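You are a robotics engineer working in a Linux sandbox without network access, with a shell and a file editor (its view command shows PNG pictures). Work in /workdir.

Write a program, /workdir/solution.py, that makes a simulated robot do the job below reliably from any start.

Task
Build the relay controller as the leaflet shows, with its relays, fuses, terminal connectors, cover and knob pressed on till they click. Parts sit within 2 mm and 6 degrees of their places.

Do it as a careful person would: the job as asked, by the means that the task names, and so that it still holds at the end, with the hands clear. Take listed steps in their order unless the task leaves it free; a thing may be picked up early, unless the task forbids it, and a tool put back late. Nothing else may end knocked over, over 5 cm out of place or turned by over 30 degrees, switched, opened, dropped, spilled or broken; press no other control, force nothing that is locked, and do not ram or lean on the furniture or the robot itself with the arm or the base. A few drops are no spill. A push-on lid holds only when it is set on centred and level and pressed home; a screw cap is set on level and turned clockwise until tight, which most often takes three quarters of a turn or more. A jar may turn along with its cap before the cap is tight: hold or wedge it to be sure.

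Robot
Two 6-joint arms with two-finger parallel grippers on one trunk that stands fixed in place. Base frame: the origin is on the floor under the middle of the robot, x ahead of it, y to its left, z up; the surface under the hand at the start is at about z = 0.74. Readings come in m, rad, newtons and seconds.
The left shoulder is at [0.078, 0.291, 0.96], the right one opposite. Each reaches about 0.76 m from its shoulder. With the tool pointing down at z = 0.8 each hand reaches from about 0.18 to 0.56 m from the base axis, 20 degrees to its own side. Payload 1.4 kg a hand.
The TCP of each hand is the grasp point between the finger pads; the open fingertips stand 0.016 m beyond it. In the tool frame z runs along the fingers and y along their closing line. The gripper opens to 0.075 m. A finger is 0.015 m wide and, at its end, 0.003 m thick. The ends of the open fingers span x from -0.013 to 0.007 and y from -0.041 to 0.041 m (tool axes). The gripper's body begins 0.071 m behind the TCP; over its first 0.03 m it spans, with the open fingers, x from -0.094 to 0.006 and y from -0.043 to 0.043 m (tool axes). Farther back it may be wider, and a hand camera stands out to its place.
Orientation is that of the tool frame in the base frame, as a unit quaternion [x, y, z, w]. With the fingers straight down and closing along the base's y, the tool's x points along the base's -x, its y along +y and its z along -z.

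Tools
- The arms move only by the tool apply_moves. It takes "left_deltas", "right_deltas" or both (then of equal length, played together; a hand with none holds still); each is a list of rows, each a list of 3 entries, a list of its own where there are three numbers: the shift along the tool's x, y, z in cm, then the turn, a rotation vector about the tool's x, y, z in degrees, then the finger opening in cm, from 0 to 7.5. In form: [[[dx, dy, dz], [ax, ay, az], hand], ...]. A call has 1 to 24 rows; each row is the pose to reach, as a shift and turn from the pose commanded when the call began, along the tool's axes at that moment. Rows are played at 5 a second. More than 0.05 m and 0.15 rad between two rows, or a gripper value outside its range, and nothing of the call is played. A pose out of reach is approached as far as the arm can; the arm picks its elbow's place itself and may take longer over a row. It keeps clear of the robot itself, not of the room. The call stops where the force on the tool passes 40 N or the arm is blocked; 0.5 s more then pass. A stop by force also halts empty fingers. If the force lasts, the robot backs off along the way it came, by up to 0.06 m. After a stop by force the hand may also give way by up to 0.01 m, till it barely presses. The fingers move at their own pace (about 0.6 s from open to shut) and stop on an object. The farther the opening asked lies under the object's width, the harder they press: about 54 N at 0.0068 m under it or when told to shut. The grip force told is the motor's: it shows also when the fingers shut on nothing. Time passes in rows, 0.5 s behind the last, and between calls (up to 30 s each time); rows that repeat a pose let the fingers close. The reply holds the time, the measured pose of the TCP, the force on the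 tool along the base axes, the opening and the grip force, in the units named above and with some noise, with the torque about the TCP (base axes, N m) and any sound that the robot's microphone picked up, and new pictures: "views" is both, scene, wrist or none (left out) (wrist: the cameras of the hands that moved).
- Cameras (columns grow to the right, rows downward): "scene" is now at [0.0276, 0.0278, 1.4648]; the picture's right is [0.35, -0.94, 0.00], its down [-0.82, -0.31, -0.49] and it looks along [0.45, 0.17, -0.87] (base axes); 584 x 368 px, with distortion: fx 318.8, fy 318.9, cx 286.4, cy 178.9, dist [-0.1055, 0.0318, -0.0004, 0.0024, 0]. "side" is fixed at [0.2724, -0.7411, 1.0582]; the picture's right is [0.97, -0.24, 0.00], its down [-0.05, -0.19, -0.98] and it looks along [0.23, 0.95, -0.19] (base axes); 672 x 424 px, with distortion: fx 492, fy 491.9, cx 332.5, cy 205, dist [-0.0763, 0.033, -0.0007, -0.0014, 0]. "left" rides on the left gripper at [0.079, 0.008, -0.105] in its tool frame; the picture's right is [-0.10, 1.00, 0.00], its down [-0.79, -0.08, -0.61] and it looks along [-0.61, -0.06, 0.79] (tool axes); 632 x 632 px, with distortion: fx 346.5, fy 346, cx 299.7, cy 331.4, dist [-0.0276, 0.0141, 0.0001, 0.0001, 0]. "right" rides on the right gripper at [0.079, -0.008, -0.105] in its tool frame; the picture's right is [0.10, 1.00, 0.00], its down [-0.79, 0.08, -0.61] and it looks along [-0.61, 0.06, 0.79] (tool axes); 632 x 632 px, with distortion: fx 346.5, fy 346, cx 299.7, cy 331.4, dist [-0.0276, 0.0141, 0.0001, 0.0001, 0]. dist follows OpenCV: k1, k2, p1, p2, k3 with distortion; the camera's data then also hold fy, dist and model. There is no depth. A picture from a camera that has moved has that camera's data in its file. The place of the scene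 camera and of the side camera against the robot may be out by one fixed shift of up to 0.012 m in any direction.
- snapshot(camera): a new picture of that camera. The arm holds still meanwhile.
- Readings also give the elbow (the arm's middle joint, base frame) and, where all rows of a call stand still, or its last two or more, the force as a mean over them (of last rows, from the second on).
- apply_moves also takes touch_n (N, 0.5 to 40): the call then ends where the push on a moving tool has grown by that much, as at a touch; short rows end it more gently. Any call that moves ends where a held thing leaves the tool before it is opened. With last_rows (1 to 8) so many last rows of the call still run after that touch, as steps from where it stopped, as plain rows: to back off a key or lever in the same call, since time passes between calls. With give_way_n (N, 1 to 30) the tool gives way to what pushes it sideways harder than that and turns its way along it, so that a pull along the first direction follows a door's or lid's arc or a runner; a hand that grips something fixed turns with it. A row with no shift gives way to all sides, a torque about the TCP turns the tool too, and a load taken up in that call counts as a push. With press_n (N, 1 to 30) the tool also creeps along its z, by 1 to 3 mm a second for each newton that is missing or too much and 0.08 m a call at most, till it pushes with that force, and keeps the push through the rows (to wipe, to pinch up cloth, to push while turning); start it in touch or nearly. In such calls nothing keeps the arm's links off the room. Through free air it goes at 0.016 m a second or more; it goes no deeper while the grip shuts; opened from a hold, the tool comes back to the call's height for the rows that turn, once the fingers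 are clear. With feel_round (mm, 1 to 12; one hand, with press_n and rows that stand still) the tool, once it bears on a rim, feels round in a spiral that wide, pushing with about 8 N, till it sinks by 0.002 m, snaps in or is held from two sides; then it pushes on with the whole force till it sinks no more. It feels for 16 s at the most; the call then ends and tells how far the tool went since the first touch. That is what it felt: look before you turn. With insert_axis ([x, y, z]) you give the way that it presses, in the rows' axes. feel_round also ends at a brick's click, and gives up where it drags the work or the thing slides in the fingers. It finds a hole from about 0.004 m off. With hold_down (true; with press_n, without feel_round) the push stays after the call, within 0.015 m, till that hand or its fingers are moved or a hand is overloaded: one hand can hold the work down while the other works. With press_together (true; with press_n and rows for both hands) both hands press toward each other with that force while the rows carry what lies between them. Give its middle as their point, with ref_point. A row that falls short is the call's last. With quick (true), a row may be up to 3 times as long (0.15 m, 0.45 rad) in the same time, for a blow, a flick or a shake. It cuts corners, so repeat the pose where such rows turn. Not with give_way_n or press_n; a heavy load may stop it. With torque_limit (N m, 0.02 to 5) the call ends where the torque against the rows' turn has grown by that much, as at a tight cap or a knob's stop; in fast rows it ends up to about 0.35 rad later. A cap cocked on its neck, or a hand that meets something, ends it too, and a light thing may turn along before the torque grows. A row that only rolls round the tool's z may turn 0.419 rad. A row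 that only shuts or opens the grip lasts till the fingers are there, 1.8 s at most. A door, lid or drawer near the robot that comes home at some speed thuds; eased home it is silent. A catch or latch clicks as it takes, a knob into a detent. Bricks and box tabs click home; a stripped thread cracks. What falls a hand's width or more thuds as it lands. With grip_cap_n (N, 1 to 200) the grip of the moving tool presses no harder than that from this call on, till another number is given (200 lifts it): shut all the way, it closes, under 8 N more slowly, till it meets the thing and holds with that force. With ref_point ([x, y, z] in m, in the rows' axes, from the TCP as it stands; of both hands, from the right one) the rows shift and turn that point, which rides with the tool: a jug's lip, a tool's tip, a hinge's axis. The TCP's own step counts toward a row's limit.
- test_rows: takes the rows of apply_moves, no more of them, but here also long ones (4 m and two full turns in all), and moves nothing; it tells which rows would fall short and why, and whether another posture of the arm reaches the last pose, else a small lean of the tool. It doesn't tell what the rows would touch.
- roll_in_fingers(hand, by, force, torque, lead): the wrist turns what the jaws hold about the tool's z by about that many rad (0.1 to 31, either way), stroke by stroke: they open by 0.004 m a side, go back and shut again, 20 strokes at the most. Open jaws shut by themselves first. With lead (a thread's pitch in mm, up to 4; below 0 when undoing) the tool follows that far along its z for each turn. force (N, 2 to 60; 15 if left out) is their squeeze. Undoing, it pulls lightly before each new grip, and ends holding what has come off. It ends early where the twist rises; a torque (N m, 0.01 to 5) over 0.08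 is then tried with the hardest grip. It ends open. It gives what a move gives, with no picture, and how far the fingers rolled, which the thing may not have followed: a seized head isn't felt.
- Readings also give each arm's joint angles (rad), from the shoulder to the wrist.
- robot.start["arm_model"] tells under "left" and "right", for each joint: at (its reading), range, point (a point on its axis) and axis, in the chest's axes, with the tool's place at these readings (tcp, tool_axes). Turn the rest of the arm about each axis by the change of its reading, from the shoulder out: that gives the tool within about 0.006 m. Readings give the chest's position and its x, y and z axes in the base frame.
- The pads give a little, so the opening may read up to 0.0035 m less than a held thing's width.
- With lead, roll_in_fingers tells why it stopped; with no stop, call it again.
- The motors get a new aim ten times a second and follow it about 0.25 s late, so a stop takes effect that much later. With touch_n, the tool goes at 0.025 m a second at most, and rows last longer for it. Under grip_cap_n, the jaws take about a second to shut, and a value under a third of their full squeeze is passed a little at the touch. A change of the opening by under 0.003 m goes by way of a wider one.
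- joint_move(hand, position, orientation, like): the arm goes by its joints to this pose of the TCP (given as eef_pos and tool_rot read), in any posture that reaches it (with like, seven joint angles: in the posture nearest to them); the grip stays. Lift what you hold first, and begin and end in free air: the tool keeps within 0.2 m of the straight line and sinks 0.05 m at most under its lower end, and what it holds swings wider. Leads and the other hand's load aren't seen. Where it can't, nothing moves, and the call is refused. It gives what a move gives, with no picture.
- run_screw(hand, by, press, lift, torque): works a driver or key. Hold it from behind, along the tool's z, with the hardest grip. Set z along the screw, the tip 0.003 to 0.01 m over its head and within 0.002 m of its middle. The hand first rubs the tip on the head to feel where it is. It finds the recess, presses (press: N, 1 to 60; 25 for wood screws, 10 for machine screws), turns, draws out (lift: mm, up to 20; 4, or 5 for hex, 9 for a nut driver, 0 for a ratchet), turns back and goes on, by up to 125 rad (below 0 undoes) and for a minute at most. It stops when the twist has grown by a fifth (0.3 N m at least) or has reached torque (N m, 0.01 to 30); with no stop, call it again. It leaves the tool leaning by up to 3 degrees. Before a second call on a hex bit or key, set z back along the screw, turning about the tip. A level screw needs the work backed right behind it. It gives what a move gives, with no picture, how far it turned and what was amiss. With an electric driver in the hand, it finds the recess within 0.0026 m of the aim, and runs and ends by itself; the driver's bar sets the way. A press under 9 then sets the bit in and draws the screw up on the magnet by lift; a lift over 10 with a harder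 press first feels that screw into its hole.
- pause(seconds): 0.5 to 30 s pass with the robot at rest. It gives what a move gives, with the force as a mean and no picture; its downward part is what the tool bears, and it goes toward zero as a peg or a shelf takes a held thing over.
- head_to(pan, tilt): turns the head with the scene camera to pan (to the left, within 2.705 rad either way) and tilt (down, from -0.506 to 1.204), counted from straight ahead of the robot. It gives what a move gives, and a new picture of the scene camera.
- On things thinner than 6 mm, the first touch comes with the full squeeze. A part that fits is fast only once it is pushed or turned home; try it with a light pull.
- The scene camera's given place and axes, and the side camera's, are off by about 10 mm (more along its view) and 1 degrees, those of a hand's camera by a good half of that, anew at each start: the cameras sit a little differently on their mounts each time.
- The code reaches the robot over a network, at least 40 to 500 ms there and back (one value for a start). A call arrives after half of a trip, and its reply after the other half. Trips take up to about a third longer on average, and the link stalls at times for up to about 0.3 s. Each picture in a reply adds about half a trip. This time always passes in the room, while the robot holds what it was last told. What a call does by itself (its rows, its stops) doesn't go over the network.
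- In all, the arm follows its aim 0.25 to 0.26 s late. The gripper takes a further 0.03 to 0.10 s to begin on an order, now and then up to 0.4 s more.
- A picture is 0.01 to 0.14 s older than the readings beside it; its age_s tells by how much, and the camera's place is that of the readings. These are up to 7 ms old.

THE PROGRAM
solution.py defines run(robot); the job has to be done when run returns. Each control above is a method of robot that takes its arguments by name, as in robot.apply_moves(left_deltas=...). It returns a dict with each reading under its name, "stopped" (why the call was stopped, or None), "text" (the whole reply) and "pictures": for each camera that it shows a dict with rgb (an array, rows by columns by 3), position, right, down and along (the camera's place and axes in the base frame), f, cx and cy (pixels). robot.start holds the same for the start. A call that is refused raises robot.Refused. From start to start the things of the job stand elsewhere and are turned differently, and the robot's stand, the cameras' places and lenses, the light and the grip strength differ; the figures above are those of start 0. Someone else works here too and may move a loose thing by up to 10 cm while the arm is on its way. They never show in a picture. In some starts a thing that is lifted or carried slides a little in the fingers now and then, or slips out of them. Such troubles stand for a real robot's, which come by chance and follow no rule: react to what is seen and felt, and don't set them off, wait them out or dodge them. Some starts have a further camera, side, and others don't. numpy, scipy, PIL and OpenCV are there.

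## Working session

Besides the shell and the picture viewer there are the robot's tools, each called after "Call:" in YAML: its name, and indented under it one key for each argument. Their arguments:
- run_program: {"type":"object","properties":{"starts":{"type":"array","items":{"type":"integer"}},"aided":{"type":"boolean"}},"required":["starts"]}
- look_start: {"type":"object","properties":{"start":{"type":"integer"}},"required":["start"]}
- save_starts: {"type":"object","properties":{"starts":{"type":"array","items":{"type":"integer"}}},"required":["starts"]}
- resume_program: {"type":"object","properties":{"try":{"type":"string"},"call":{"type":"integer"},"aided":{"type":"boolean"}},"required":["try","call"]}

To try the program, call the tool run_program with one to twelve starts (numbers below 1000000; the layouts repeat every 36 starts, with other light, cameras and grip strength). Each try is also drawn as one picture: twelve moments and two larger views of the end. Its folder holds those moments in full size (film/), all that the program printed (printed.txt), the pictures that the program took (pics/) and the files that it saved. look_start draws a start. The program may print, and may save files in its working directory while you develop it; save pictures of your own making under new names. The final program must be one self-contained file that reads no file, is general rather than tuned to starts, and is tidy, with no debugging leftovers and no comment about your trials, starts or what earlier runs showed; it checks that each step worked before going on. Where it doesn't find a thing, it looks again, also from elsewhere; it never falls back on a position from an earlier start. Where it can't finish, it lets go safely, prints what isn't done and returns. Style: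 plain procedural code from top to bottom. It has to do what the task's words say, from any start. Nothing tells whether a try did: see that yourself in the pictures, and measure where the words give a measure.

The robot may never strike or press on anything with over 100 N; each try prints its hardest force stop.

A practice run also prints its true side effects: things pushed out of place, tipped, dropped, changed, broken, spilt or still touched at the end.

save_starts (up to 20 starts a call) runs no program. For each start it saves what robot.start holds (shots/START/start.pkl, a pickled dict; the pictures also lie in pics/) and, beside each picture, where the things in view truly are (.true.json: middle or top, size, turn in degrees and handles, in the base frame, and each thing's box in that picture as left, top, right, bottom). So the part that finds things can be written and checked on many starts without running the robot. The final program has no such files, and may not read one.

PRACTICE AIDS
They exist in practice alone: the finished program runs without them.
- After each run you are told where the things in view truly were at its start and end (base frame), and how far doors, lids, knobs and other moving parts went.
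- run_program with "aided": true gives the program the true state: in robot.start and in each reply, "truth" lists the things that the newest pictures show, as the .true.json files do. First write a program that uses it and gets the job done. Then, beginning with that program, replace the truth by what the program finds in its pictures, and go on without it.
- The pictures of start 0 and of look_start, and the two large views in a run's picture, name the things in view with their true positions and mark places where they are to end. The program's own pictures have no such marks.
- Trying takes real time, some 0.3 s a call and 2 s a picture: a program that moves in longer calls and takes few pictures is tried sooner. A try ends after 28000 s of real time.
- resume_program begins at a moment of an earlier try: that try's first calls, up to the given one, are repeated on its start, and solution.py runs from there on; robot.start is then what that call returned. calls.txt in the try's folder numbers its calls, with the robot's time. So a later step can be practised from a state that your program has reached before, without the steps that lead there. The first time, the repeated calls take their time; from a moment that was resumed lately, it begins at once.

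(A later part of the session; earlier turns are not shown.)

```bash
cd /workdir; cat src/c_vision.py src/f_parts.py
```

```text
# ---------------------------------------------------------------- pictures

def tint(rgb):
    """Colours as red-green, yellow-blue and a lightly weighted brightness."""
    r, g, b = np.moveaxis(np.log(np.maximum(rgb, 0) + 25.0), -1, 0)
    return np.stack([r - g, (r + g) / 2 - b, 0.15 * (r + g + b)], -1).astype(np.float32)


def lit(paint, normal):
    """A paint's colour on a face: upright faces are darker and lack the sheen of those that look up."""
    upward = np.maximum(np.asarray(normal)[..., 2:], -0.2)
    return np.maximum(np.array(paint) - 22 * (1 - upward), 5) * (0.56 + 0.44 * upward)


def likeness(tints, expected, width):
    return np.exp(-0.5 * (((tints - expected) / width) ** 2).sum(-1))


def table_likeness(tints):
    return likeness(tints, tint(TABLE), np.float32([0.06, 0.09, 0.4]))


def balanced(rgb):
    """The picture with its colours scaled so that the table has its usual brown; burnt-out parts stay white."""
    rgb = rgb.astype(np.float32)
    pixels = rgb[::4, ::4].reshape(-1, 3) + 1
    warm, yellow = np.log(pixels[:, 0] / pixels[:, 1]), np.log(pixels[:, 1] / pixels[:, 2])
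    brown = (warm > 0.08) & (warm < 0.36) & (yellow > 0.02) & (yellow < 0.42) & (pixels[:, 0] > 40)
    image = rgb * (TABLE / np.median(pixels[brown], 0)).astype(np.float32) if brown.sum() > 200 else rgb
    burnt = np.clip((rgb.min(-1, keepdims=True) - 215) / 25, 0, 1)
    return image + burnt * (image.max(-1, keepdims=True) - image)


def camera_pose(picture):
    axes = np.array([picture["right"], picture["down"], picture["along"]]).T
    return frame(Rotation.from_matrix(axes).as_matrix(), np.array(picture["position"]) * 1000)


def view_of(picture, pose):
    image = balanced(picture["rgb"])
    tints = tint(image)
    return dict(image=image, tint=tints, labels=sort_colours(tints), pose=pose, size=np.array(image.shape[1::-1]), dist=picture["dist"],
                focal=np.array([picture["f"], picture["fy"]]), centre=np.array([picture["cx"], picture["cy"]]))


def lens(view, points):
    """The pixels of points given in the camera's frame."""
    depth = np.maximum(points[..., 2], 1e-3)
    x, y = np.clip(points[..., 0] / depth, -2, 2), np.clip(points[..., 1] / depth, -2, 2)
    k1, k2, p1, p2, k3 = view["dist"]
    r = x * x + y * y
    gain = 1 + r * (k1 + r * (k2 + r * k3))
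    bent = np.stack([x * gain + 2 * p1 * x * y + p2 * (r + 2 * x * x),
                     y * gain + 2 * p2 * x * y + p1 * (r + 2 * y * y)], -1)
    return bent * view["focal"] + view["centre"]


def project(view, points):
    return lens(view, carry(inv(view["pose"]), points))


def rays(view, pixels):
    """The directions through pixels, in the camera's frame and one unit deep."""
    directions = np.zeros(np.shape(pixels)[:-1] + (3,)) + UP
    for _ in range(6):
        directions[..., :2] += (pixels - lens(view, directions)) / view["focal"]
    return directions


def ground(view, pixels, z):
    """Where the rays through pixels come down to a height."""
    eye, directions = view["pose"][:3, 3], rays(view, pixels) @ view["pose"][:3, :3].T
    return eye + directions * (z - eye[2]) / np.minimum(directions[..., 2:], -1e-3)


def within(view, pixels, border=0):
    return ((pixels >= border) & (pixels <= view["size"] - 1 - border)).all(-1)


def sample(image, pixels):
    count, shape = int(np.prod(pixels.shape[:-1])), pixels.shape[:-1] + image.shape[2:]
    flat = np.zeros((count + 1024 - count % 1024, 2), np.float32)
    flat[:count] = pixels.reshape(-1, 2)
    values = cv2.remap(image, flat.reshape(-1, 1024, 2), None, cv2.INTER_LINEAR, borderMode=cv2.BORDER_REPLICATE)
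    return values.reshape((-1,) + image.shape[2:])[:count].reshape(shape)


def render(eye, bodies, directions):
    """Depth, paint, normal and index of the first of the (shape, pose) bodies that each ray meets."""
    count = len(directions)
    depth, colour, normal, owner = np.full(count, 1e6), np.tile(TABLE, (count, 1)), np.tile(UP, (count, 1)), np.full(count, -1)
    for index, (shape, pose) in enumerate(bodies):
        T = inv(eye) @ pose
        for (corners, paint, _), planes in zip(shape["solids"], shape["faces"]):
            corners = carry(T, corners)
            if corners[:, 2].max() < 1:
                continue
            near = np.arange(count)
            if corners[:, 2].min() > 1:
                flat = corners[:, :2] / corners[:, 2:]
                low, high = flat.min(0), flat.max(0)
                near = np.nonzero((directions[:, 0] > low[0]) & (directions[:, 0] < high[0])
                                  & (directions[:, 1] > low[1]) & (directions[:, 1] < high[1]))[0]
            if not len(near):
                continue
            normals = planes[:, :3] @ T[:3, :3].T
            facing = directions[near] @ normals.T
            crossing = (normals @ T[:3, 3] - planes[:, 3]) / (facing + 1e-12)
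            entries = np.where(facing < 0, crossing, -1e9)
            entry = entries.max(1)
            hit = (entry < np.where(facing < 0, 1e9, crossing).min(1)) & (entry > 0) & (entry < depth[near])
            near, face = near[hit], entries[hit].argmax(1)
            depth[near], colour[near], owner[near] = entry[hit], paint, index
            normal[near] = normals[face] @ eye[:3, :3].T
    return depth, colour, normal, owner


def expected_edges(view, shape, pose, others, creases=True):
    """The edge points of a body that should show: index, pixel, normal and the colour step across."""
    T = inv(view["pose"]) @ pose
    points = carry(T, shape["points"])
    pixels = lens(view, points)
    index = np.nonzero((points[:, 2] > 20) & within(view, pixels, 6))[0]
    points, pixels = points[index], pixels[index]
    along = lens(view, points + 0.1 * shape["directions"][index] @ T[:3, :3].T) - pixels
    crosswise = norm(along, axis=1) * 10 * points[:, 2] / view["focal"][0] > 0.3
    normals = unit(along)[:, ::-1] * (-1, 1)
    probes = np.vstack([points / points[:, 2:], rays(view, pixels + 0.8 * normals), rays(view, pixels - 0.8 * normals)])
    depth, paint, facing, owner = (np.array(np.split(part, 3))
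                                  for part in render(view["pose"], [(shape, pose)] + list(others), probes))
    steps = lit(paint[1], facing[1]) - lit(paint[2], facing[2])
    shown = crosswise & (depth[0] > points[:, 2] - 0.15) & (owner[1:] == 0).any(0) & (norm(steps, axis=1) > 12)
    shown &= creases | (norm(paint[1] - paint[2], axis=1) > 12)
    return index[shown], pixels[shown], normals[shown], steps[shown]


def telling(steps):
    """The direction in colour along which to seek each step; small changes of brightness may be shadow."""
    bright = steps.mean(1, keepdims=True)
    return unit(steps - 0.6 * bright - 0.35 * np.clip(bright, -40, 40))


def find_edges(view, pixels, normals, steps, reach):
    """The nearby place of each expected edge in the picture, and how far it is to be trusted."""
    offsets = np.arange(-reach - 1, reach + 1.01, 0.5)
    lines = pixels[:, None] + offsets[None, :, None] * normals[:, None]
    sideways = (normals[:, ::-1] * (1, -1))[:, None]
    profile = sum(sample(view["image"], lines + k * sideways) for k in (-1.2, 0, 1.2)) / 3
    hue = telling(steps)
    slope = np.einsum("nsc,nc->ns", profile[:, 3:] - profile[:, :-3], hue)
    offsets = (offsets[3:] + offsets[:-3]) / 2
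    wanted = 0.45 * (steps * hue).sum(1)
    peak = np.pad((slope[:, 1:-1] >= slope[:, 2:]) & (slope[:, 1:-1] > slope[:, :-2]), ((0, 0), (1, 1)))
    merit = peak * np.minimum(slope, wanted[:, None] + 0.2 * slope) * np.exp(-0.5 * (offsets / (0.8 * reach)) ** 2)
    i, j = np.arange(len(pixels)), merit.argmax(1).clip(1, len(offsets) - 2)
    before, top, after = slope[i, j - 1], slope[i, j], slope[i, j + 1]
    offset = offsets[j] + 0.5 * np.clip(0.5 * (before - after) / np.minimum(before - 2 * top + after, -1e-6), -1, 1)
    trust = (peak[i, j] & (top > np.maximum(2.5, 0.2 * wanted))) * np.minimum(top / 15, 1)
    return pixels + offset[:, None] * normals, trust


def slack(pose, normal, slide, spin, lift, tilt):
    """How firmly a body is expected to keep to a plane, as an information matrix in its own axes."""
    across = np.outer(pose[:3, :3].T @ normal, pose[:3, :3].T @ normal)
    along, zero = np.eye(3) - across, np.zeros((3, 3))
    return np.block([[along / slide ** 2 + across / lift ** 2, zero], [zero, across / spin ** 2 + along / tilt ** 2]])


def image_slopes(view, T, points, directions):
    """How far body points move along picture directions as the body shifts and turns in its own axes."""
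    seen = carry(T, points)
    pull = np.c_[directions, -(directions * seen[:, :2]).sum(1) / seen[:, 2]] @ T[:3, :3] * view["focal"][0] / seen[:, 2:]
    return np.c_[pull, np.radians(np.cross(points, pull))]


def fit(view, shape, pose, firmness, others=(), reaches=(4, 2.5, 2), expected=None):
    """Moves a body till its edges lie on those in the picture; share tells how many of them do."""
    expected, to_camera = pose if expected is None else expected, inv(view["pose"])
    for reach in reaches:
        index, pixels, normals, steps = expected_edges(view, shape, pose, others, reach < 3.5)
        if len(index) < 8:
            return dict(pose=pose, share=0.0, found=0, missed=0, weight=np.zeros((6, 6)))
        found, trust = find_edges(view, pixels, normals, steps, reach)
        for scale in np.geomspace(reach, max(0.5, reach / 5), 5):
            misses = ((found - lens(view, carry(to_camera @ pose, shape["points"][index]))) * normals).sum(1)
            slopes = image_slopes(view, to_camera @ pose, shape["points"][index], normals)
            weighted = slopes.T * trust / (1 + (misses / scale) ** 2) ** 2
            weight = weighted @ slopes
            pose = pose @ twist(np.linalg.solve(weight + firmness, weighted @ misses - firmness @ untwist(inv(expected) @ pose)))
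    good = (trust > 0) & (np.abs(misses) < 1)
    shares = eigh((slopes.T * good) @ slopes + firmness / 2, slopes.T @ slopes + firmness, eigvals_only=True)
    return dict(pose=pose, share=(good.mean() + shares[0]) / 2, found=good.sum(), missed=(~good).sum(), weight=weight)


def blend(view, shape, pose, firmness, others=(), blurs=(7, 3.5)):
    """Moves a body till its blurred colours lie on those in the picture: coarse, but from far off."""
    expected, to_camera = pose, inv(view["pose"])
    for blur in blurs:
        corners = project(view, carry(pose, shape["corners"]))
        low, high = np.maximum(corners.min(0) - 3 * blur, 0), np.minimum(corners.max(0) + 3 * blur, view["size"] - 1)
        if (high - low).min() < 4 * blur:
            break
        grid = np.stack(np.meshgrid(*(np.arange(a, b, blur / 1.3) for a, b in zip(low, high))), -1)
        directions = rays(view, grid.reshape(-1, 2))
        depth, paint, normal, owner = render(view["pose"], [(shape, pose)] + list(others), directions)
        wanted, cover, depth, hidden = (cv2.GaussianBlur(layer.astype(np.float32).reshape(grid.shape[:2] + (-1,)), (0, 0), 1.3).reshape(len(owner), -1)
                                        for layer in (tint(lit(paint, normal)), owner == 0, depth * (owner == 0), owner > 0))
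        used = (cover[:, 0] > 0.02) & (hidden[:, 0] < 0.05)
        points = carry(inv(to_camera @ pose), (directions * depth)[used] / cover[used])
        image = cv2.GaussianBlur(view["tint"], (0, 0), blur)
        gradients = [cv2.Sobel(image, -1, *order, scale=1 / 8) for order in ((1, 0), (0, 1))]
        for _ in range(7 * used.any()):
            pixels = lens(view, carry(to_camera @ pose, points))
            misses = (wanted[used] - sample(image, pixels)) * (1, 1, 0.5)
            trust = np.repeat(150 * within(view, pixels) / (1 + (misses ** 2).sum(1) / 0.04), 3)
            steep = np.stack([sample(gradient, pixels) * (1, 1, 0.5) for gradient in gradients], -1)
            slopes = image_slopes(view, to_camera @ pose, np.repeat(points, 3, axis=0), steep.reshape(-1, 2))
            weighted = slopes.T * trust
            pose = pose @ twist(np.linalg.solve(weighted @ slopes + firmness,
                                                weighted @ misses.ravel() - firmness @ untwist(inv(expected) @ pose)))
    return pose


def best_distinct(scores, pixels, apart, keep):
    """Indices of the best scoring poses whose points differ in the picture."""
    chosen, scores = [], scores.copy()
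    for _ in range(keep):
        chosen.append(scores.argmax())
        scores[np.abs(pixels - pixels[chosen[-1]]).max((1, 2)) < apart] = -np.inf
    return chosen


def by_edges(view, shape, pose, trials, others=(), keep=3):
    """The trial poses, all near a pose, under which the body's edges meet the strongest contrast."""
    index, _, normals, steps = expected_edges(view, shape, pose, others)
    if len(index) < 8:
        return [pose]
    some = np.unique(np.linspace(0, len(index) - 1, 160).astype(int))
    normals, steps = normals[some], steps[some]
    pixels = lens(view, carry(inv(view["pose"]) @ trials, shape["points"][index[some]]))
    image = cv2.GaussianBlur(view["image"], (0, 0), 1.2)
    hue = telling(steps)
    contrast = ((sample(image, pixels + 3 * normals) - sample(image, pixels - 3 * normals)) * hue).sum(-1)
    scores = np.clip(contrast / np.maximum((steps * hue).sum(1), 20), -0.3, 0.7).mean(1)
    return trials[best_distinct(scores, pixels, 6, keep)]


def top_colours(shape):
    """Points on and around a body as it looks from above, their tints, and which are table."""
    low, high = shape["low"] - 12, shape["high"] + 12
    step = np.sqrt(np.prod((high - low)[:2]) / 500)
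    spots = lattice(np.arange(low[0] + step / 2, high[0], step), np.arange(low[1] + step / 2, high[1], step))
    eye = shift(0, 0, 5000) @ DOWN
    directions = np.c_[spots * (-1, 1) / 5000, np.ones(len(spots))]
    depth, colour, _, owner = render(eye, [(shape, np.eye(4))], directions)
    return carry(eye, directions * np.where(owner < 0, 5000 - shape["low"][2], depth)[:, None]), tint(colour), owner < 0


def by_colours(view, shape, trials, apart, keep):
    """The trial poses under which an upright body's colours agree best with the picture."""
    points, tints, on_table = top_colours(shape)
    blur = 0.008 * view["size"][0] if view["hand"] else 1.5
    image, scores = cv2.GaussianBlur(np.dstack([view["tint"], table_likeness(view["tint"])]), (0, 0), blur), []
    for batch in np.array_split(trials, 1 + len(trials) // 2000):
        pixels = lens(view, carry(inv(view["pose"]) @ batch, points))
        seen = sample(image, pixels)
        merit = np.where(on_table, seen[..., 3] - 0.7, likeness(seen[..., :3], tints, np.float32(0.2)) + 0.2 - 1.5 * seen[..., 3])
        scores.append((merit * within(view, pixels)).mean(1))
    ends = carry(trials, [shape["low"], shape["high"]])
    return trials[best_distinct(np.concatenate(scores), ends, apart, keep)]


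# ---------------------------------------------------------------- finding small parts

PAINTS = {"relay": BLUE, "yellow fuse": YELLOW, "red fuse": RED, "green connector": GREEN,
          "orange connector": ORANGE, "grey connector": GREY, "knob": BLACK}
NEUTRAL = 5   # from this index on, the paints have no hue
RESTS = np.array([np.eye(4), turn(Y, 90), turn(Y, -90), turn(X, 90), turn(X, -90), turn(X, 180)])


def sort_colours(tints):
    """For each tint the index of the part in PAINTS that it may belong to, or -1 for the table."""
    samples = [(index, tint(colour)) for index, paint in enumerate(np.array(list(PAINTS.values())))
               for colour in (0.6 * lit(paint, 0 * UP), 1.1 * lit(paint, 0 * UP), 0.8 * paint, 1.25 * paint - 20, paint + 45)]
    samples += [(-1, tint(TABLE * gain)) for gain in (0.3, 0.45, 0.7, 1.1)]
    labels, centres = map(np.array, zip(*samples))
    return labels[((centres ** 2).sum(1) - 2 * tints @ centres.T).argmin(-1)]


def resting(shape, attitude, middle, floor):
    """The pose of a part in some attitude, with its main solid's middle over a point and its foot on a floor."""
    x, y, _ = middle - carry(attitude, [shape["solids"][0][0].mean(0)])[0]
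    return shift(x, y, floor - carry(attitude, shape["corners"])[:, 2].min()) @ attitude


def middle_of(thing):
    return carry(thing["pose"], [thing["shape"]["solids"][0][0].mean(0)])[0]


def outline(view, solids, pose, origin, size):
    """The picture of solids as a mask, within a window."""
    mask = np.zeros(tuple(size[::-1]), np.uint8)
    for corners, _, _ in solids:
        pixels = (project(view, carry(pose, corners)) - origin) * 8
        cv2.fillConvexPoly(mask, cv2.convexHull(pixels.astype(np.int32)), 1, shift=3)
    return mask


def agreement(view, shape, pose, others, pixels):
    """How well the colours at some pixels agree with a body, each of whose faces may be lit in its own way."""
    _, paint, normal, owner = render(view["pose"], [(shape, pose)] + list(others), rays(view, pixels))
    seen, wanted, main = sample(view["tint"], pixels), tint(lit(paint, normal)), (paint == shape["solids"][0][1]).all(1)
    merit = np.where(owner < 0, table_likeness(seen), likeness(seen, wanted, 0.3) * (1 - table_likeness(seen)))
    faces = np.where(owner == 0, np.round(normal @ pose[:3, :3]) @ (1, 3, 9), np.nan)
    for face in np.unique(faces[main & (owner == 0)]):
        on = faces == face
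        lighting = np.clip(np.median((seen - wanted)[on & main], 0), -0.45, 0.45)
        close = likeness(seen[on], wanted[on] + np.where(main[on, None], 1, (0, 0, 1)) * lighting,
                         np.where(main[on, None], (0.17, 0.17, 0.08), (0.4, 0.4, 0.15)))
        merit[on] = close * (1 - table_likeness(seen[on]))
    return merit.mean()


def identify(view, kind, pixel, floor, others):
    """The ways in which a part may lie near a pixel, the likeliest first."""
    shape, own = SHAPES[kind], list(PAINTS).index(kind)
    painted = [solid for solid in shape["solids"] if solid[1] == PAINTS[kind]]
    spot = ground(view, pixel, floor + 12)
    half = int(26 * view["focal"][0] / norm(spot - view["pose"][:3, 3])) + 3
    size, origin = np.array([2 * half + 1] * 2), np.round(pixel).astype(int) - half
    labels = view["labels"]
    evidence = np.select([labels == own, labels < 0, labels >= NEUTRAL], [1, -1, 0.8 if own >= NEUTRAL else 0.15], -0.1)
    evidence = cv2.getRectSubPix(evidence.astype(np.float32), (3 * half + 1 | 1,) * 2, tuple(map(float, origin + half)))
    guesses = []
    for rest in RESTS:
        for quarter in range(0, 360, 360 if kind == "knob" and abs(rest[2, 2]) > 0.5 else 90):
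            tried = []
            for yaw in range(quarter, quarter + 90, 15):
                pose = resting(shape, turn(Z, yaw) @ rest, spot, floor)
                scores = cv2.matchTemplate(evidence, outline(view, painted, pose, origin, size).astype(np.float32), cv2.TM_CCORR)
                moved = np.array(cv2.minMaxLoc(scores)[3]) - (len(scores) - 1) / 2
                tried.append((scores.max(), shift(*(ground(view, pixel + moved, floor + 12) - spot)) @ pose))
            guesses.append(max(tried, key=lambda guess: guess[0]))
    pixels, best = origin + lattice(*[np.arange(0, 2 * half, half / 22)] * 2), max(score for score, _ in guesses)
    results = []
    for score, pose in guesses:
        if score >= 0.7 * best or pose[2, 2] > 0.5:
            result = fit(view, shape, pose, slack(pose, UP, 8, 12, 2.5, 2), others, (5, 3, 2))
            result["merit"] = (result["share"] + 0.15 * pose[2, 2]
                               + 12 * agreement(view, shape, result["pose"], others, pixels))
            results.append(result)
    return sorted(results, key=lambda result: -result["merit"])
```

```bash
cd /workdir; cat src/g_room.py src/h_plan.py src/i_unit.py src/j_world.py
```

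```text
# ---------------------------------------------------------------- room for the hand

MAP_SIZE, MAP_CENTRE = (1100, 1700), np.array([100, 800])
MARGINS, MARGIN_COSTS = np.array([0, 1, 3, 6, 10]), np.array([np.inf, 20, 6, 2, 0])
GRIPPER_BODY = [((-96, -80), (-46, 46), (-70, -51)), ((-96, 9), (-66, 66), (-103, -69)),
                ((-84, -4), (-40, 40), (-206, -103)), ((9, 76), (-16, 16), (-135, -108)),
                ((76, 101), (-26, 26), (-130, -101))]


def stamp(heights, points, value):
    cv2.fillConvexPoly(heights, cv2.convexHull(np.round((points[:, :2] + MAP_CENTRE)[:, ::-1] * 8).astype(np.int32)), value, shift=3)


def relief(*without):
    """How high things stand over the table, a pixel to the mm, grown by each of the margins."""
    heights = np.zeros(MAP_SIZE, np.uint8)
    solids = [carry(thing["pose"], solid[0]) for thing in things if not any(thing is other for other in without)
              for solid in thing["shape"]["solids"]]
    for corners in sorted(solids, key=lambda corners: corners[:, 2].max()):
        stamp(heights, corners, int(np.clip(corners[:, 2].max() - TABLE_Z + 0.5, 1, 245)))
    grown = [cv2.dilate(heights, cv2.getStructuringElement(cv2.MORPH_ELLIPSE, (2 * margin + 1,) * 2)) for margin in MARGINS[1:]]
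    return np.array([layer + (layer > 0) * np.uint8(margin // 2) for layer, margin in zip(grown, MARGINS[1:])])


def cells(points):
    spots = np.clip(points[..., :2] + np.float32(MAP_CENTRE + 0.5), 0, np.float32(MAP_SIZE) - 1).astype(np.int32)
    return spots[..., 0] * MAP_SIZE[1] + spots[..., 1]


def room(layers, poses, points):
    """For each pose, the index of the widest margin by which points that ride with it clear the table and all things."""
    grades = []
    for batch in np.array_split(poses.astype(np.float32), 1 + len(poses) // 300):
        spots = carry(batch, points)
        heights, places = spots[..., 2] - TABLE_Z, cells(spots)
        grades.append(sum((heights > layer.take(places)).all(1).astype(int) for layer in layers))
    return np.concatenate(grades)


@cache
def gripper_points(width):
    """Points on the outside of the gripper, holding something this wide and slightly opened."""
    points = []
    for side, slackness, z in lattice([-1, 1], [0, 4], np.r_[16, 13.8, np.arange(11, -16, -3), np.arange(-20, -43, -5.5)]):
        front, back, thick = (np.interp(-z, -FINGER_SECTIONS[:, 0], FINGER_SECTIONS[:, k]) for k in (1, 2, 3))
        inner = width / 2 + slackness
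        section = np.linspace((front, inner + thick), (back, inner), 3 + int((front - back) / 14))
        points += [(x, side * y, z) for x, y in [(front, inner), *section]]
    for box in GRIPPER_BODY:
        filled = lattice(*[np.linspace(low, high, 2 + int((high - low) / 20)) for low, high in box])
        points += list(filled[((filled == filled.min(0)) | (filled == filled.max(0))).sum(1) > (box[2][0] < -200)])
    return np.array(points, np.float32)


def footprint(shape, rest, border):
    """Points just over the table, under a thing in some attitude and for a border around it, in the thing's frame."""
    corners = carry(rest, shape["corners"])
    low, high = corners.min(0), corners.max(0)
    across = [np.linspace(a - border, b + border, 3 + int((b - a + 2 * border) / 13)) for a, b in zip(low[:2], high[:2])]
    return carry(inv(rest), lattice(*across, [low[2] + 0.5]))


def on_table(points, border):
    return (points[..., :2] @ link["table"][:, :2].T + link["table"][:, 2] < -border).all((-1, -2))


# ---------------------------------------------------------------- planning

BUILDER = "left"   # the hand that fits the parts; the other one only brings them within its reach
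MOVE_COST, FUSE_PITCH = 30, -43
LARGE = ("housing", "board", "cover", "tray")
HANDLES = {"housing": slab(0, 0, 40, 16.5, (4, 8.9), SHELL), "board": slab(0, 0, 25, 17.2, (0, 10.7), SOCKET)}
DEPTHS = {"housing": [4.4], "board": [8], "cover": [13], "relay": [9], "knob": [11], "fuse": [14], "connector": [11, 6.5]}
WORK_ZONE = shape_of([block((-100, 175), (-68, 68), (0, 1), TABLE)], 12)   # around the housing, with room for the tilted hand


def family(kind):
    return kind.split()[-1]


def rest_of(pose):
    """The one of the plain attitudes that a pose is nearest to."""
    return RESTS[(RESTS[:, 2, :3] @ pose[2, :3]).argmax()]


def grip_on(corners, attitude, depth, pitch, lean=0, along=0):
    """The tool's pose and opening for gripping across a solid, seen in an attitude in which the fingers close along y."""
    box = carry(attitude, corners)
    (x, y, _), (length, width, _) = (box.min(0) + box.max(0)) / 2, np.ptp(box, axis=0)
    share = np.clip(pitch / 43, -1, 1)
    x += along + share * (np.clip(length / 2 - 3.2, 0, 5) if pitch < 50 else 52 - pitch) - 2 * (1 - abs(share))
    z = box[:, 2].max() - max(depth, 7 * bool(lean) + width / 2 * np.tan(np.radians(abs(lean)))) + 2.5 * abs(share)
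    return inv(attitude) @ shift(x, y, z) @ pointing(0, pitch, lean) @ shift(-1.3, 0, -16), round(width)


def grips_at_rest(kind, rest, makeshift):
    """Ways to grip a thing that lies in some attitude: tool pose in its frame, width, cost, and whether it will do for fitting."""
    upright, sort, shape, grips = bool(rest[2, 2] > 0.5), family(kind), SHAPES[kind], []
    for yaw in range(0, 360, 180 if kind in LARGE else 15):
        attitude, askew = turn(Z, yaw) @ rest, 0 if sort == "knob" and upright else abs((yaw + 45) % 90 - 45)
        endwise = abs(attitude[1, 2]) > 0.75
        corners = shape["corners"] if endwise or askew else HANDLES.get(kind, shape["solids"][0])[0]
        depths = DEPTHS[sort] if upright else [min(np.ptp(carry(rest, corners)[:, 2]) - 1, 12)]
        pitches = [0, 32, 45, 52] * makeshift if askew else [0, 10, 20, -12] + [32, 45] * (sort != "board")
        if kind not in LARGE:
            pitches += [55] * makeshift + ([] if askew else [52] + [FUSE_PITCH] * upright)
        leans = [0, -14, 14, -22, 22] if sort == "cover" and makeshift else [0]
        for depth, pitch, lean, along in lattice(depths, pitches, leans, [0, -35, 35, -65, 65][:5 if sort == "cover" else 3 if kind in LARGE else 1]):
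            grip, width = grip_on(corners, attitude, depth, pitch, lean, along)
            fits = upright and not (lean or along or askew) and (width > 20 or sort not in ("relay", "fuse"))
            fits = fits and (abs(pitch) <= 20 if kind in LARGE else pitch in (0, FUSE_PITCH * (sort == "fuse")))
            grips.append((grip, width, 25 * endwise + 4 * (depth < depths[0]) + abs(lean) + askew + abs(along) / 3, fits))
    if sort == "housing" and makeshift:
        for x, yaw, pitch in lattice([-85, 85], [-90, 90], [0, 20, 32, 45]):
            grips.append((*grip_on(slab(x, 0, 5, 9, (0, 16), SHELL)[0], turn(Z, yaw), 11, pitch), 40, False))
    return grips


def efforts(hand, layers, poses, grips, widths):
    """How awkward it is for a hand to hold a thing at each pose in each grip, and the room that it has there."""
    tools = poses[:, None] @ grips
    cost, grades, spare = np.full(tools.shape[:2], np.inf), np.zeros(tools.shape[:2], int), np.zeros(tools.shape[:2])
    steep = tools[..., 2, 2] < -0.55
    spare[steep] = np.minimum(leeway(hand, tools[steep]), leeway(hand, shift(0, 0, 25) @ tools[steep]))
    for width in np.unique(widths):
        chosen = (spare > 0.5) & (widths == width)
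        if chosen.any():
            grades[chosen] = room(layers, tools[chosen], gripper_points(width))
            cost[chosen] = MARGIN_COSTS[grades[chosen]] + 60 / (spare[chosen] + 1) + slant(tools[chosen][:, :3, 2], -UP) / 6
    return cost, grades


def free_places(thing, layers, rests, wanted=lambda spots: True):
    """Poses at which a thing may be set down on the table in some attitudes, with room to grip it anew."""
    spots, shape = lattice(np.arange(235.0, 540, 12), np.arange(-230.0, 680, 12)), thing["shape"]
    free = cv2.distanceTransform((layers[0] == 0).astype(np.uint8), cv2.DIST_L2, 3).take(cells(spots))
    free = np.minimum(free, 90) * on_table(spots[:, None], 45) * wanted(spots)
    spots = spots[[k for k in best_distinct(free - norm(spots - (330, 120), axis=1) / 40, spots[:, None], 50, 26) if free[k] > 0]]
    poses = []
    for rest in rests:
        turned = np.array([resting(shape, turn(Z, yaw) @ rest, np.zeros(3), TABLE_Z) for yaw in range(0, 360, 30)])
        placed, foot = (shift(*spots.T, 0)[:, None] @ turned).reshape(-1, 4, 4), footprint(shape, rest, 6)
        poses.append(placed[(room(layers, placed, foot) == len(layers)) & on_table(carry(placed, foot), 10)])
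    return np.concatenate(poses)


def plan(thing, goals, goal_costs, fitting):
    """The first move on the cheapest way, by way of free places, to bring a thing to one of the goal poses; or None."""
    layers, rest, count = relief(thing), rest_of(thing["pose"]), len(goals)
    rests = [RESTS[0]] if rest[2, 2] > 0.5 else [RESTS[0], rest] if rest[2, 2] > -0.5 else RESTS[[0, 1, 5]]
    stable = rests
    if family(thing["kind"]) == "fuse":
        rests, stable = np.unique([rest, *RESTS[:3]], axis=0), RESTS[1:3]
    for staged, makeshift, enough in ((False, False, 2 * MOVE_COST), (True, False, 7 * MOVE_COST), (True, True, np.inf)):
        grips, widths, costs, fits = map(np.array, zip(*[grip for each in rests for grip in grips_at_rest(thing["kind"], each, makeshift)]))
        poses = np.concatenate([goals, [thing["pose"]]] + ([free_places(thing, layers, stable)] if staged else []))
        cost, grades = map(np.array, zip(*[efforts(hand, layers, poses, grips, widths) for hand in SIDE]))
        for tried in thing.get("tried", []):
            cost[:, count] += 15 * (np.abs(grips - tried).max((1, 2)) < 0.01)
        if fitting:
            cost[:, :count] += np.where(fits & (np.array(list(SIDE)) == BUILDER)[:, None, None], 0, np.inf)
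        left_to_do = np.r_[goal_costs - np.min(goal_costs), np.full(len(poses) - count, np.inf)]
        for _ in range(4):
            onward = cost + left_to_do[:, None] + costs
            onward[:, count] = np.inf
            total = cost + onward.min(1, keepdims=True) + MOVE_COST
            left_to_do[count:] = total.min((0, 2))[count:]
        if left_to_do[count] < enough:
            hand, grip = np.unravel_index(total[:, count].argmin(), (len(SIDE), len(grips)))
            target = onward[hand, :, grip].argmin()
            return dict(hand=list(SIDE)[hand], grip=grips[grip], width=widths[grip], target=poses[target], cost=left_to_do[count],
                        goal=target if target < count else None, margins=MARGINS[grades[hand, [count, target], grip]])
    return None


def distance_to_zone(sites, points):
    """How far the nearest of some points lies outside the work zone of a housing at each site."""
    local = carry(inv(sites), points)[..., :2]
    return norm(np.maximum(0, np.maximum(WORK_ZONE["low"][:2] - local, local - WORK_ZONE["high"][:2])), axis=-1).min(-1)


def outskirts(thing):
    return carry(thing["pose"], thing["shape"]["points"][::7])


def site_costs(housing, sites):
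    """How ill each pose of the housing suits the work to be done on it, counting what would have to be cleared away."""
    out = sites[:, :2, 3] - shoulder(BUILDER)[:2]
    cost = ((norm(out, axis=1) - 375) / 18) ** 2 + (np.einsum("ni,ni->n", unit(out), sites[:, :2, 0]) / 0.17) ** 2
    tools = np.concatenate([shift(np.array([20, 37]), 0, 27) @ pointing(0, FUSE_PITCH) @ shift(0, 0, -16)]
                           + [shift(x, y, 42) @ pointing(np.array([0, 180])) for x in (-60, 60) for y in (-41, 41)])
    cost += 150 / np.maximum(leeway(BUILDER, sites[:, None] @ tools).min(1), 1e-3)
    cost[~on_table(carry(sites, housing["shape"]["corners"]), 20)] = np.inf
    for thing in things:
        if thing is not housing:
            distance = distance_to_zone(sites, outskirts(thing))
            cost += np.where(distance > 0, 6 * np.exp(-distance / 15), {"tray": 1e4, "leaflet": 1e4, "board": 70, "cover": 60}.get(thing["kind"], 30))
    return cost


def best_sites(housing):
    """The poses for the housing that suit the work best, and their costs."""
    radius, bearing, yaw = lattice(np.arange(320, 461, 14), np.arange(-50, 51, 2.5), [-105, -90, -75, 75, 90, 105]).T
    sites = shift(*shoulder(BUILDER)[:2], TABLE_Z) @ turn(Z, bearing) @ shift(radius, 0, 0) @ turn(Z, yaw)
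    cost = site_costs(housing, sites)
    chosen = best_distinct(-cost, carry(sites, [(-90, 0, 0), (90, 0, 0)]), 30, 8)
    return sites[chosen], cost[chosen]


# ---------------------------------------------------------------- the controller as the leaflet shows it

def seat_at(x, y, z, *yaws):
    """The poses that a part may take in the housing, from its place on the board."""
    return shift(x, y, PCB_TOP + z) @ turn(Z, np.array(yaws or [0]))


PCB_TOP = 10.6
STEPS = [
    [("board", seat_at(0, 0, 0))],
    [("relay", seat_at(x, 0, 1)) for x in (-66, -45, -24, -3)],
    [("yellow fuse", seat_at(20, 0, 1, 0, 180)), ("red fuse", seat_at(37, 0, 1, 0, 180))],
    [("green connector", seat_at(x, -41, 0.7)) for x in (-46, 0, 46)],
    [("grey connector", seat_at(30, 41, 0.7, 180)), ("orange connector", seat_at(-46, 41, 0.7, 180))],
    [("cover", seat_at(0, 0, 5.4))],
    [("knob", seat_at(63, 0, 43, 0, 15))],
]


def joined(shape, part, pose):
    """A shape with a part's shape added to it."""
    return shape_of(shape["solids"] + [(carry(pose, corners), colour, edged) for corners, colour, edged in part["solids"]], 2.2)


# ---------------------------------------------------------------- keeping track of what is on the table

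def known(kind):
    return [thing for thing in things if thing["kind"] == kind]


def forget(thing):
    things[:] = [other for other in things if other is not thing]


def bodies(chosen):
    return [(thing["shape"], thing["pose"]) for thing in chosen]


def roughly(kind, spot):
    """A small part of which only the place is known."""
    _, width, height = np.sort(SHAPES[kind]["high"] - SHAPES[kind]["low"])
    return dict(kind=kind, shape=shape_of([drum(0, [np.hypot(width, height) / 2 + 2] * 2, (0, height), PAINTS[kind], 10)], 3),
                pose=shift(spot[0], spot[1], TABLE_Z), sure=False)


def square(size):
    return np.ones((size, size), np.uint8)


def covered(view, hiding, border):
    """The pixels behind some bodies, or within some pixels of them."""
    mask = np.zeros(tuple(view["size"][::-1]), np.uint8)
    for shape, pose in hiding:
        if carry(inv(view["pose"]) @ pose, shape["corners"])[:, 2].max() > 20:
            mask |= outline(view, shape["solids"], pose, np.zeros(2), view["size"])
    return cv2.dilate(mask, square(2 * border + 1)) > 0


def in_plain_sight(view, points, hidden):
    pixels = project(view, points)
    return within(view, pixels, 4) & (sample(hidden.astype(np.float32), pixels) < 0.5) & (carry(inv(view["pose"]), points)[..., 2] > 20)


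def table_map(view):
    """Notes the table's outline; gives a grid of spots and how far each lies within something that stands on the table."""
    brown = cv2.morphologyEx((table_likeness(view["tint"]) > 0.2).astype(np.uint8), cv2.MORPH_OPEN, square(3))
    _, regions, stats, _ = cv2.connectedComponentsWithStats(brown)
    rows, columns = np.nonzero(regions == 1 + stats[1:, cv2.CC_STAT_AREA].argmax())
    link["table"] = ConvexHull(ground(view, np.c_[columns, rows][::5], TABLE_Z)[:, :2]).equations
    spots = np.stack(np.meshgrid(np.arange(100.0, 1000, 6), np.arange(-600.0, 900, 6), TABLE_Z + 8, indexing="ij"), -1)[:, :, 0]
    taken = cv2.medianBlur((sample(brown.astype(np.float32), project(view, spots)) < 0.5).astype(np.uint8), 5)
    return spots, 6 * cv2.distanceTransform(taken, cv2.DIST_L2, 3) * on_table(spots[:, :, None], 8)


def find_large(view, kind):
    """Seeks a large thing all over the table."""
    spots, depth = table_map(view)
    others = covered(view, bodies(thing for thing in things if thing["kind"] in LARGE and thing["kind"] != kind), 0)
    half = min(SHAPES[kind]["high"][:2])
    chosen = (depth > 0.6 * half) & (depth < 1.3 * half + 20) & in_plain_sight(view, spots, others)
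    x, y, _ = spots[::2, ::2][chosen[::2, ::2]].T
    if not len(x):
        return dict(share=0.0)
    trials = lying_flat(kind, x[:, None], y[:, None], np.arange(0, 180 if kind in ("tray", "housing") else 360, 12))
    return best_fit(view, (known(kind) or [dict(shape=SHAPES[kind])])[0]["shape"], trials.reshape(-1, 4, 4), True, 25, 12)


def find_leaflet(view):
    """Marks the ground under and behind the standing leaflet as out of bounds."""
    spots, depth = table_map(view)
    core = (depth > 26) & in_plain_sight(view, spots, covered(view, bodies(thing for thing in things if thing["kind"] in LARGE), 8))
    count, regions, stats, _ = cv2.connectedComponentsWithStats(core.astype(np.uint8))
    if count > 1:
        region = (regions == 1 + stats[1:, cv2.CC_STAT_AREA].argmax()).astype(np.uint8)
        corners = cv2.convexHull(spots[cv2.dilate(region, square(9)) * depth > 0][:, :2].astype(np.float32))[:, 0]
        things[:] = [thing for thing in things if thing["kind"] != "leaflet"]
        solid = np.array([(x, y, z) for x, y in corners.astype(float) for z in (0, 240)]), WHITE, True
        things.append(dict(kind="leaflet", shape=shape_of([solid], 3), pose=shift(0, 0, TABLE_Z)))


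def table_top(view):
    """The pixels that lie well within the table's outline, and those too far off for a hand's camera."""
    spots = ground(view, np.stack(np.meshgrid(*(np.arange(1.5, size, 4) for size in view["size"])), -1), TABLE_Z)
    masks = on_table(spots[:, :, None], 7), norm(spots - view["pose"][:3, 3], axis=-1) > (520 if view["hand"] else np.inf)
    return [cv2.resize(mask.astype(np.uint8), tuple(view["size"])) > 0 for mask in masks]


def blobs(view):
    """Kind, pixel and place of each patch of colour that may be a loose small part, and the pixels that tell nothing."""
    border, opened, least_girth = (9, 3, 8) if view["hand"] else (2, 1, 5)
    labels, (table, far), found = view["labels"], table_top(view), []
    large = bodies(thing for thing in things if thing["kind"] not in (*PAINTS, "tray"))
    hidden = covered(view, large, border) | covered(view, view["screens"], 24) | far
    neutral = ((labels >= NEUTRAL) | (view["image"].max(-1) < 52)) & ~covered(view, bodies(known("tray")), border) & table
    for index, kind in enumerate(list(PAINTS)[:NEUTRAL] + [None]):
        mask = ((labels == index if kind else neutral) & ~hidden).astype(np.uint8)
        mask = cv2.morphologyEx(mask, cv2.MORPH_OPEN, square(max(opened, 2 * (kind is None))))
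        count, regions, stats, centres = cv2.connectedComponentsWithStats(cv2.morphologyEx(mask, cv2.MORPH_CLOSE, square(border | 1)))
        spots = ground(view, centres[1:], TABLE_Z + 12)
        scales = carry(inv(view["pose"]), spots)[:, 2] / view["focal"][0]
        areas = stats[1:, cv2.CC_STAT_AREA] * scales ** 2
        for k in np.nonzero((areas > (130 if kind else 180)) & (areas < 3500) & on_table(spots[:, None], -4 if kind else 8))[0]:
            region = (regions == k + 1).astype(np.uint8)
            if (2 * cv2.distanceTransform(region, cv2.DIST_L2, 3).max() - 1) * scales[k] > least_girth:
                shade = kind or ("knob" if np.median(view["image"][region > 0]) < 65 else "grey connector")
                found.append(dict(kind=shade, pixel=centres[k + 1], spot=spots[k], area=areas[k]))
            neutral &= cv2.dilate(region, square(border + 3 | 1)) == 0
    near = 17 if view["hand"] else 26
    return [blob for blob in found if not any(other["area"] > 1.8 * blob["area"] and norm(other["spot"] - blob["spot"]) < near
                                              for other in found)], hidden


def follow_large(view, thing):
    """Brings the pose of a large thing up to date, if enough of it is in the picture."""
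    points, _, beside = top_colours(thing["shape"])
    points = carry(thing["pose"], points[~beside])
    shown = in_plain_sight(view, points, covered(view, view["screens"], 5))
    if shown.mean() < 0.25:
        return False
    bare = (sample(table_likeness(view["tint"]), project(view, points[shown])) > 0.3).mean()
    firmness = slack(thing["pose"], UP, 5, 3, 3, 1)
    result = fit(view, thing["shape"], thing["pose"], firmness, view["screens"], (8, 5, 3, 2) if view["hand"] else (3, 2))
    if result["share"] < 0.55 and (shown.mean() > 0.6 or bare > 0.2):
        result = sight(view, thing, 105 if bare > 0.2 else 21)
    if result["share"] >= 0.55:
        thing["pose"] = levelled(thing["kind"], result["pose"])
    return result["share"] >= 0.55


def notice(view):
    """Brings what is known up to date with a picture; gives the things seen, small ones with their pixel."""
    seen = [thing for thing in things if thing["kind"] in LARGE and follow_large(view, thing)]
    found, hidden = blobs(view)
    unseen = [thing for thing in things if thing["kind"] in PAINTS]
    for blob in sorted(found, key=lambda blob: -blob["area"]):
        distances = [norm((middle_of(thing) - blob["spot"])[:2]) + 99 * (thing["kind"] != blob["kind"]) for thing in unseen]
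        if min(distances, default=99) < 25:
            thing = unseen.pop(int(np.argmin(distances)))
            if not thing["sure"] or min(distances) > 12:
                thing.update(roughly(blob["kind"], blob["spot"]))
        else:
            thing = roughly(blob["kind"], blob["spot"])
            things.append(thing)
        thing["pixel"] = blob["pixel"]
        seen.append(thing)
    for thing in unseen:
        if in_plain_sight(view, middle_of(thing) + lattice([-7, 7], [-7, 7], [0]), hidden).all():
            forget(thing)
    return seen


def examine(view, thing):
    """Tells from a near picture just how a small part lies; true if it is such a part."""
    near = [other for other in things if other is not thing and (other.get("sure") or other["kind"] in LARGE)
            and norm((outskirts(other) - middle_of(thing))[:, :2], axis=1).min() < 60]
    floor = TABLE_Z + relief(*(other for other in things if other["kind"] in PAINTS))[0].take(cells(middle_of(thing)))
    best = identify(view, thing["kind"], thing["pixel"], floor, view["screens"] + bodies(near))[0]
    if best["share"] > 0.4:
        rest = rest_of(best["pose"])
        thing.update(shape=SHAPES[thing["kind"]], pose=best["pose"])
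        attitude = turn(Z, heading((best["pose"] @ inv(rest))[:2, 0])) @ rest
        thing.update(pose=resting(thing["shape"], attitude, middle_of(thing), floor), sure=True)
    return best["share"] > 0.4
```

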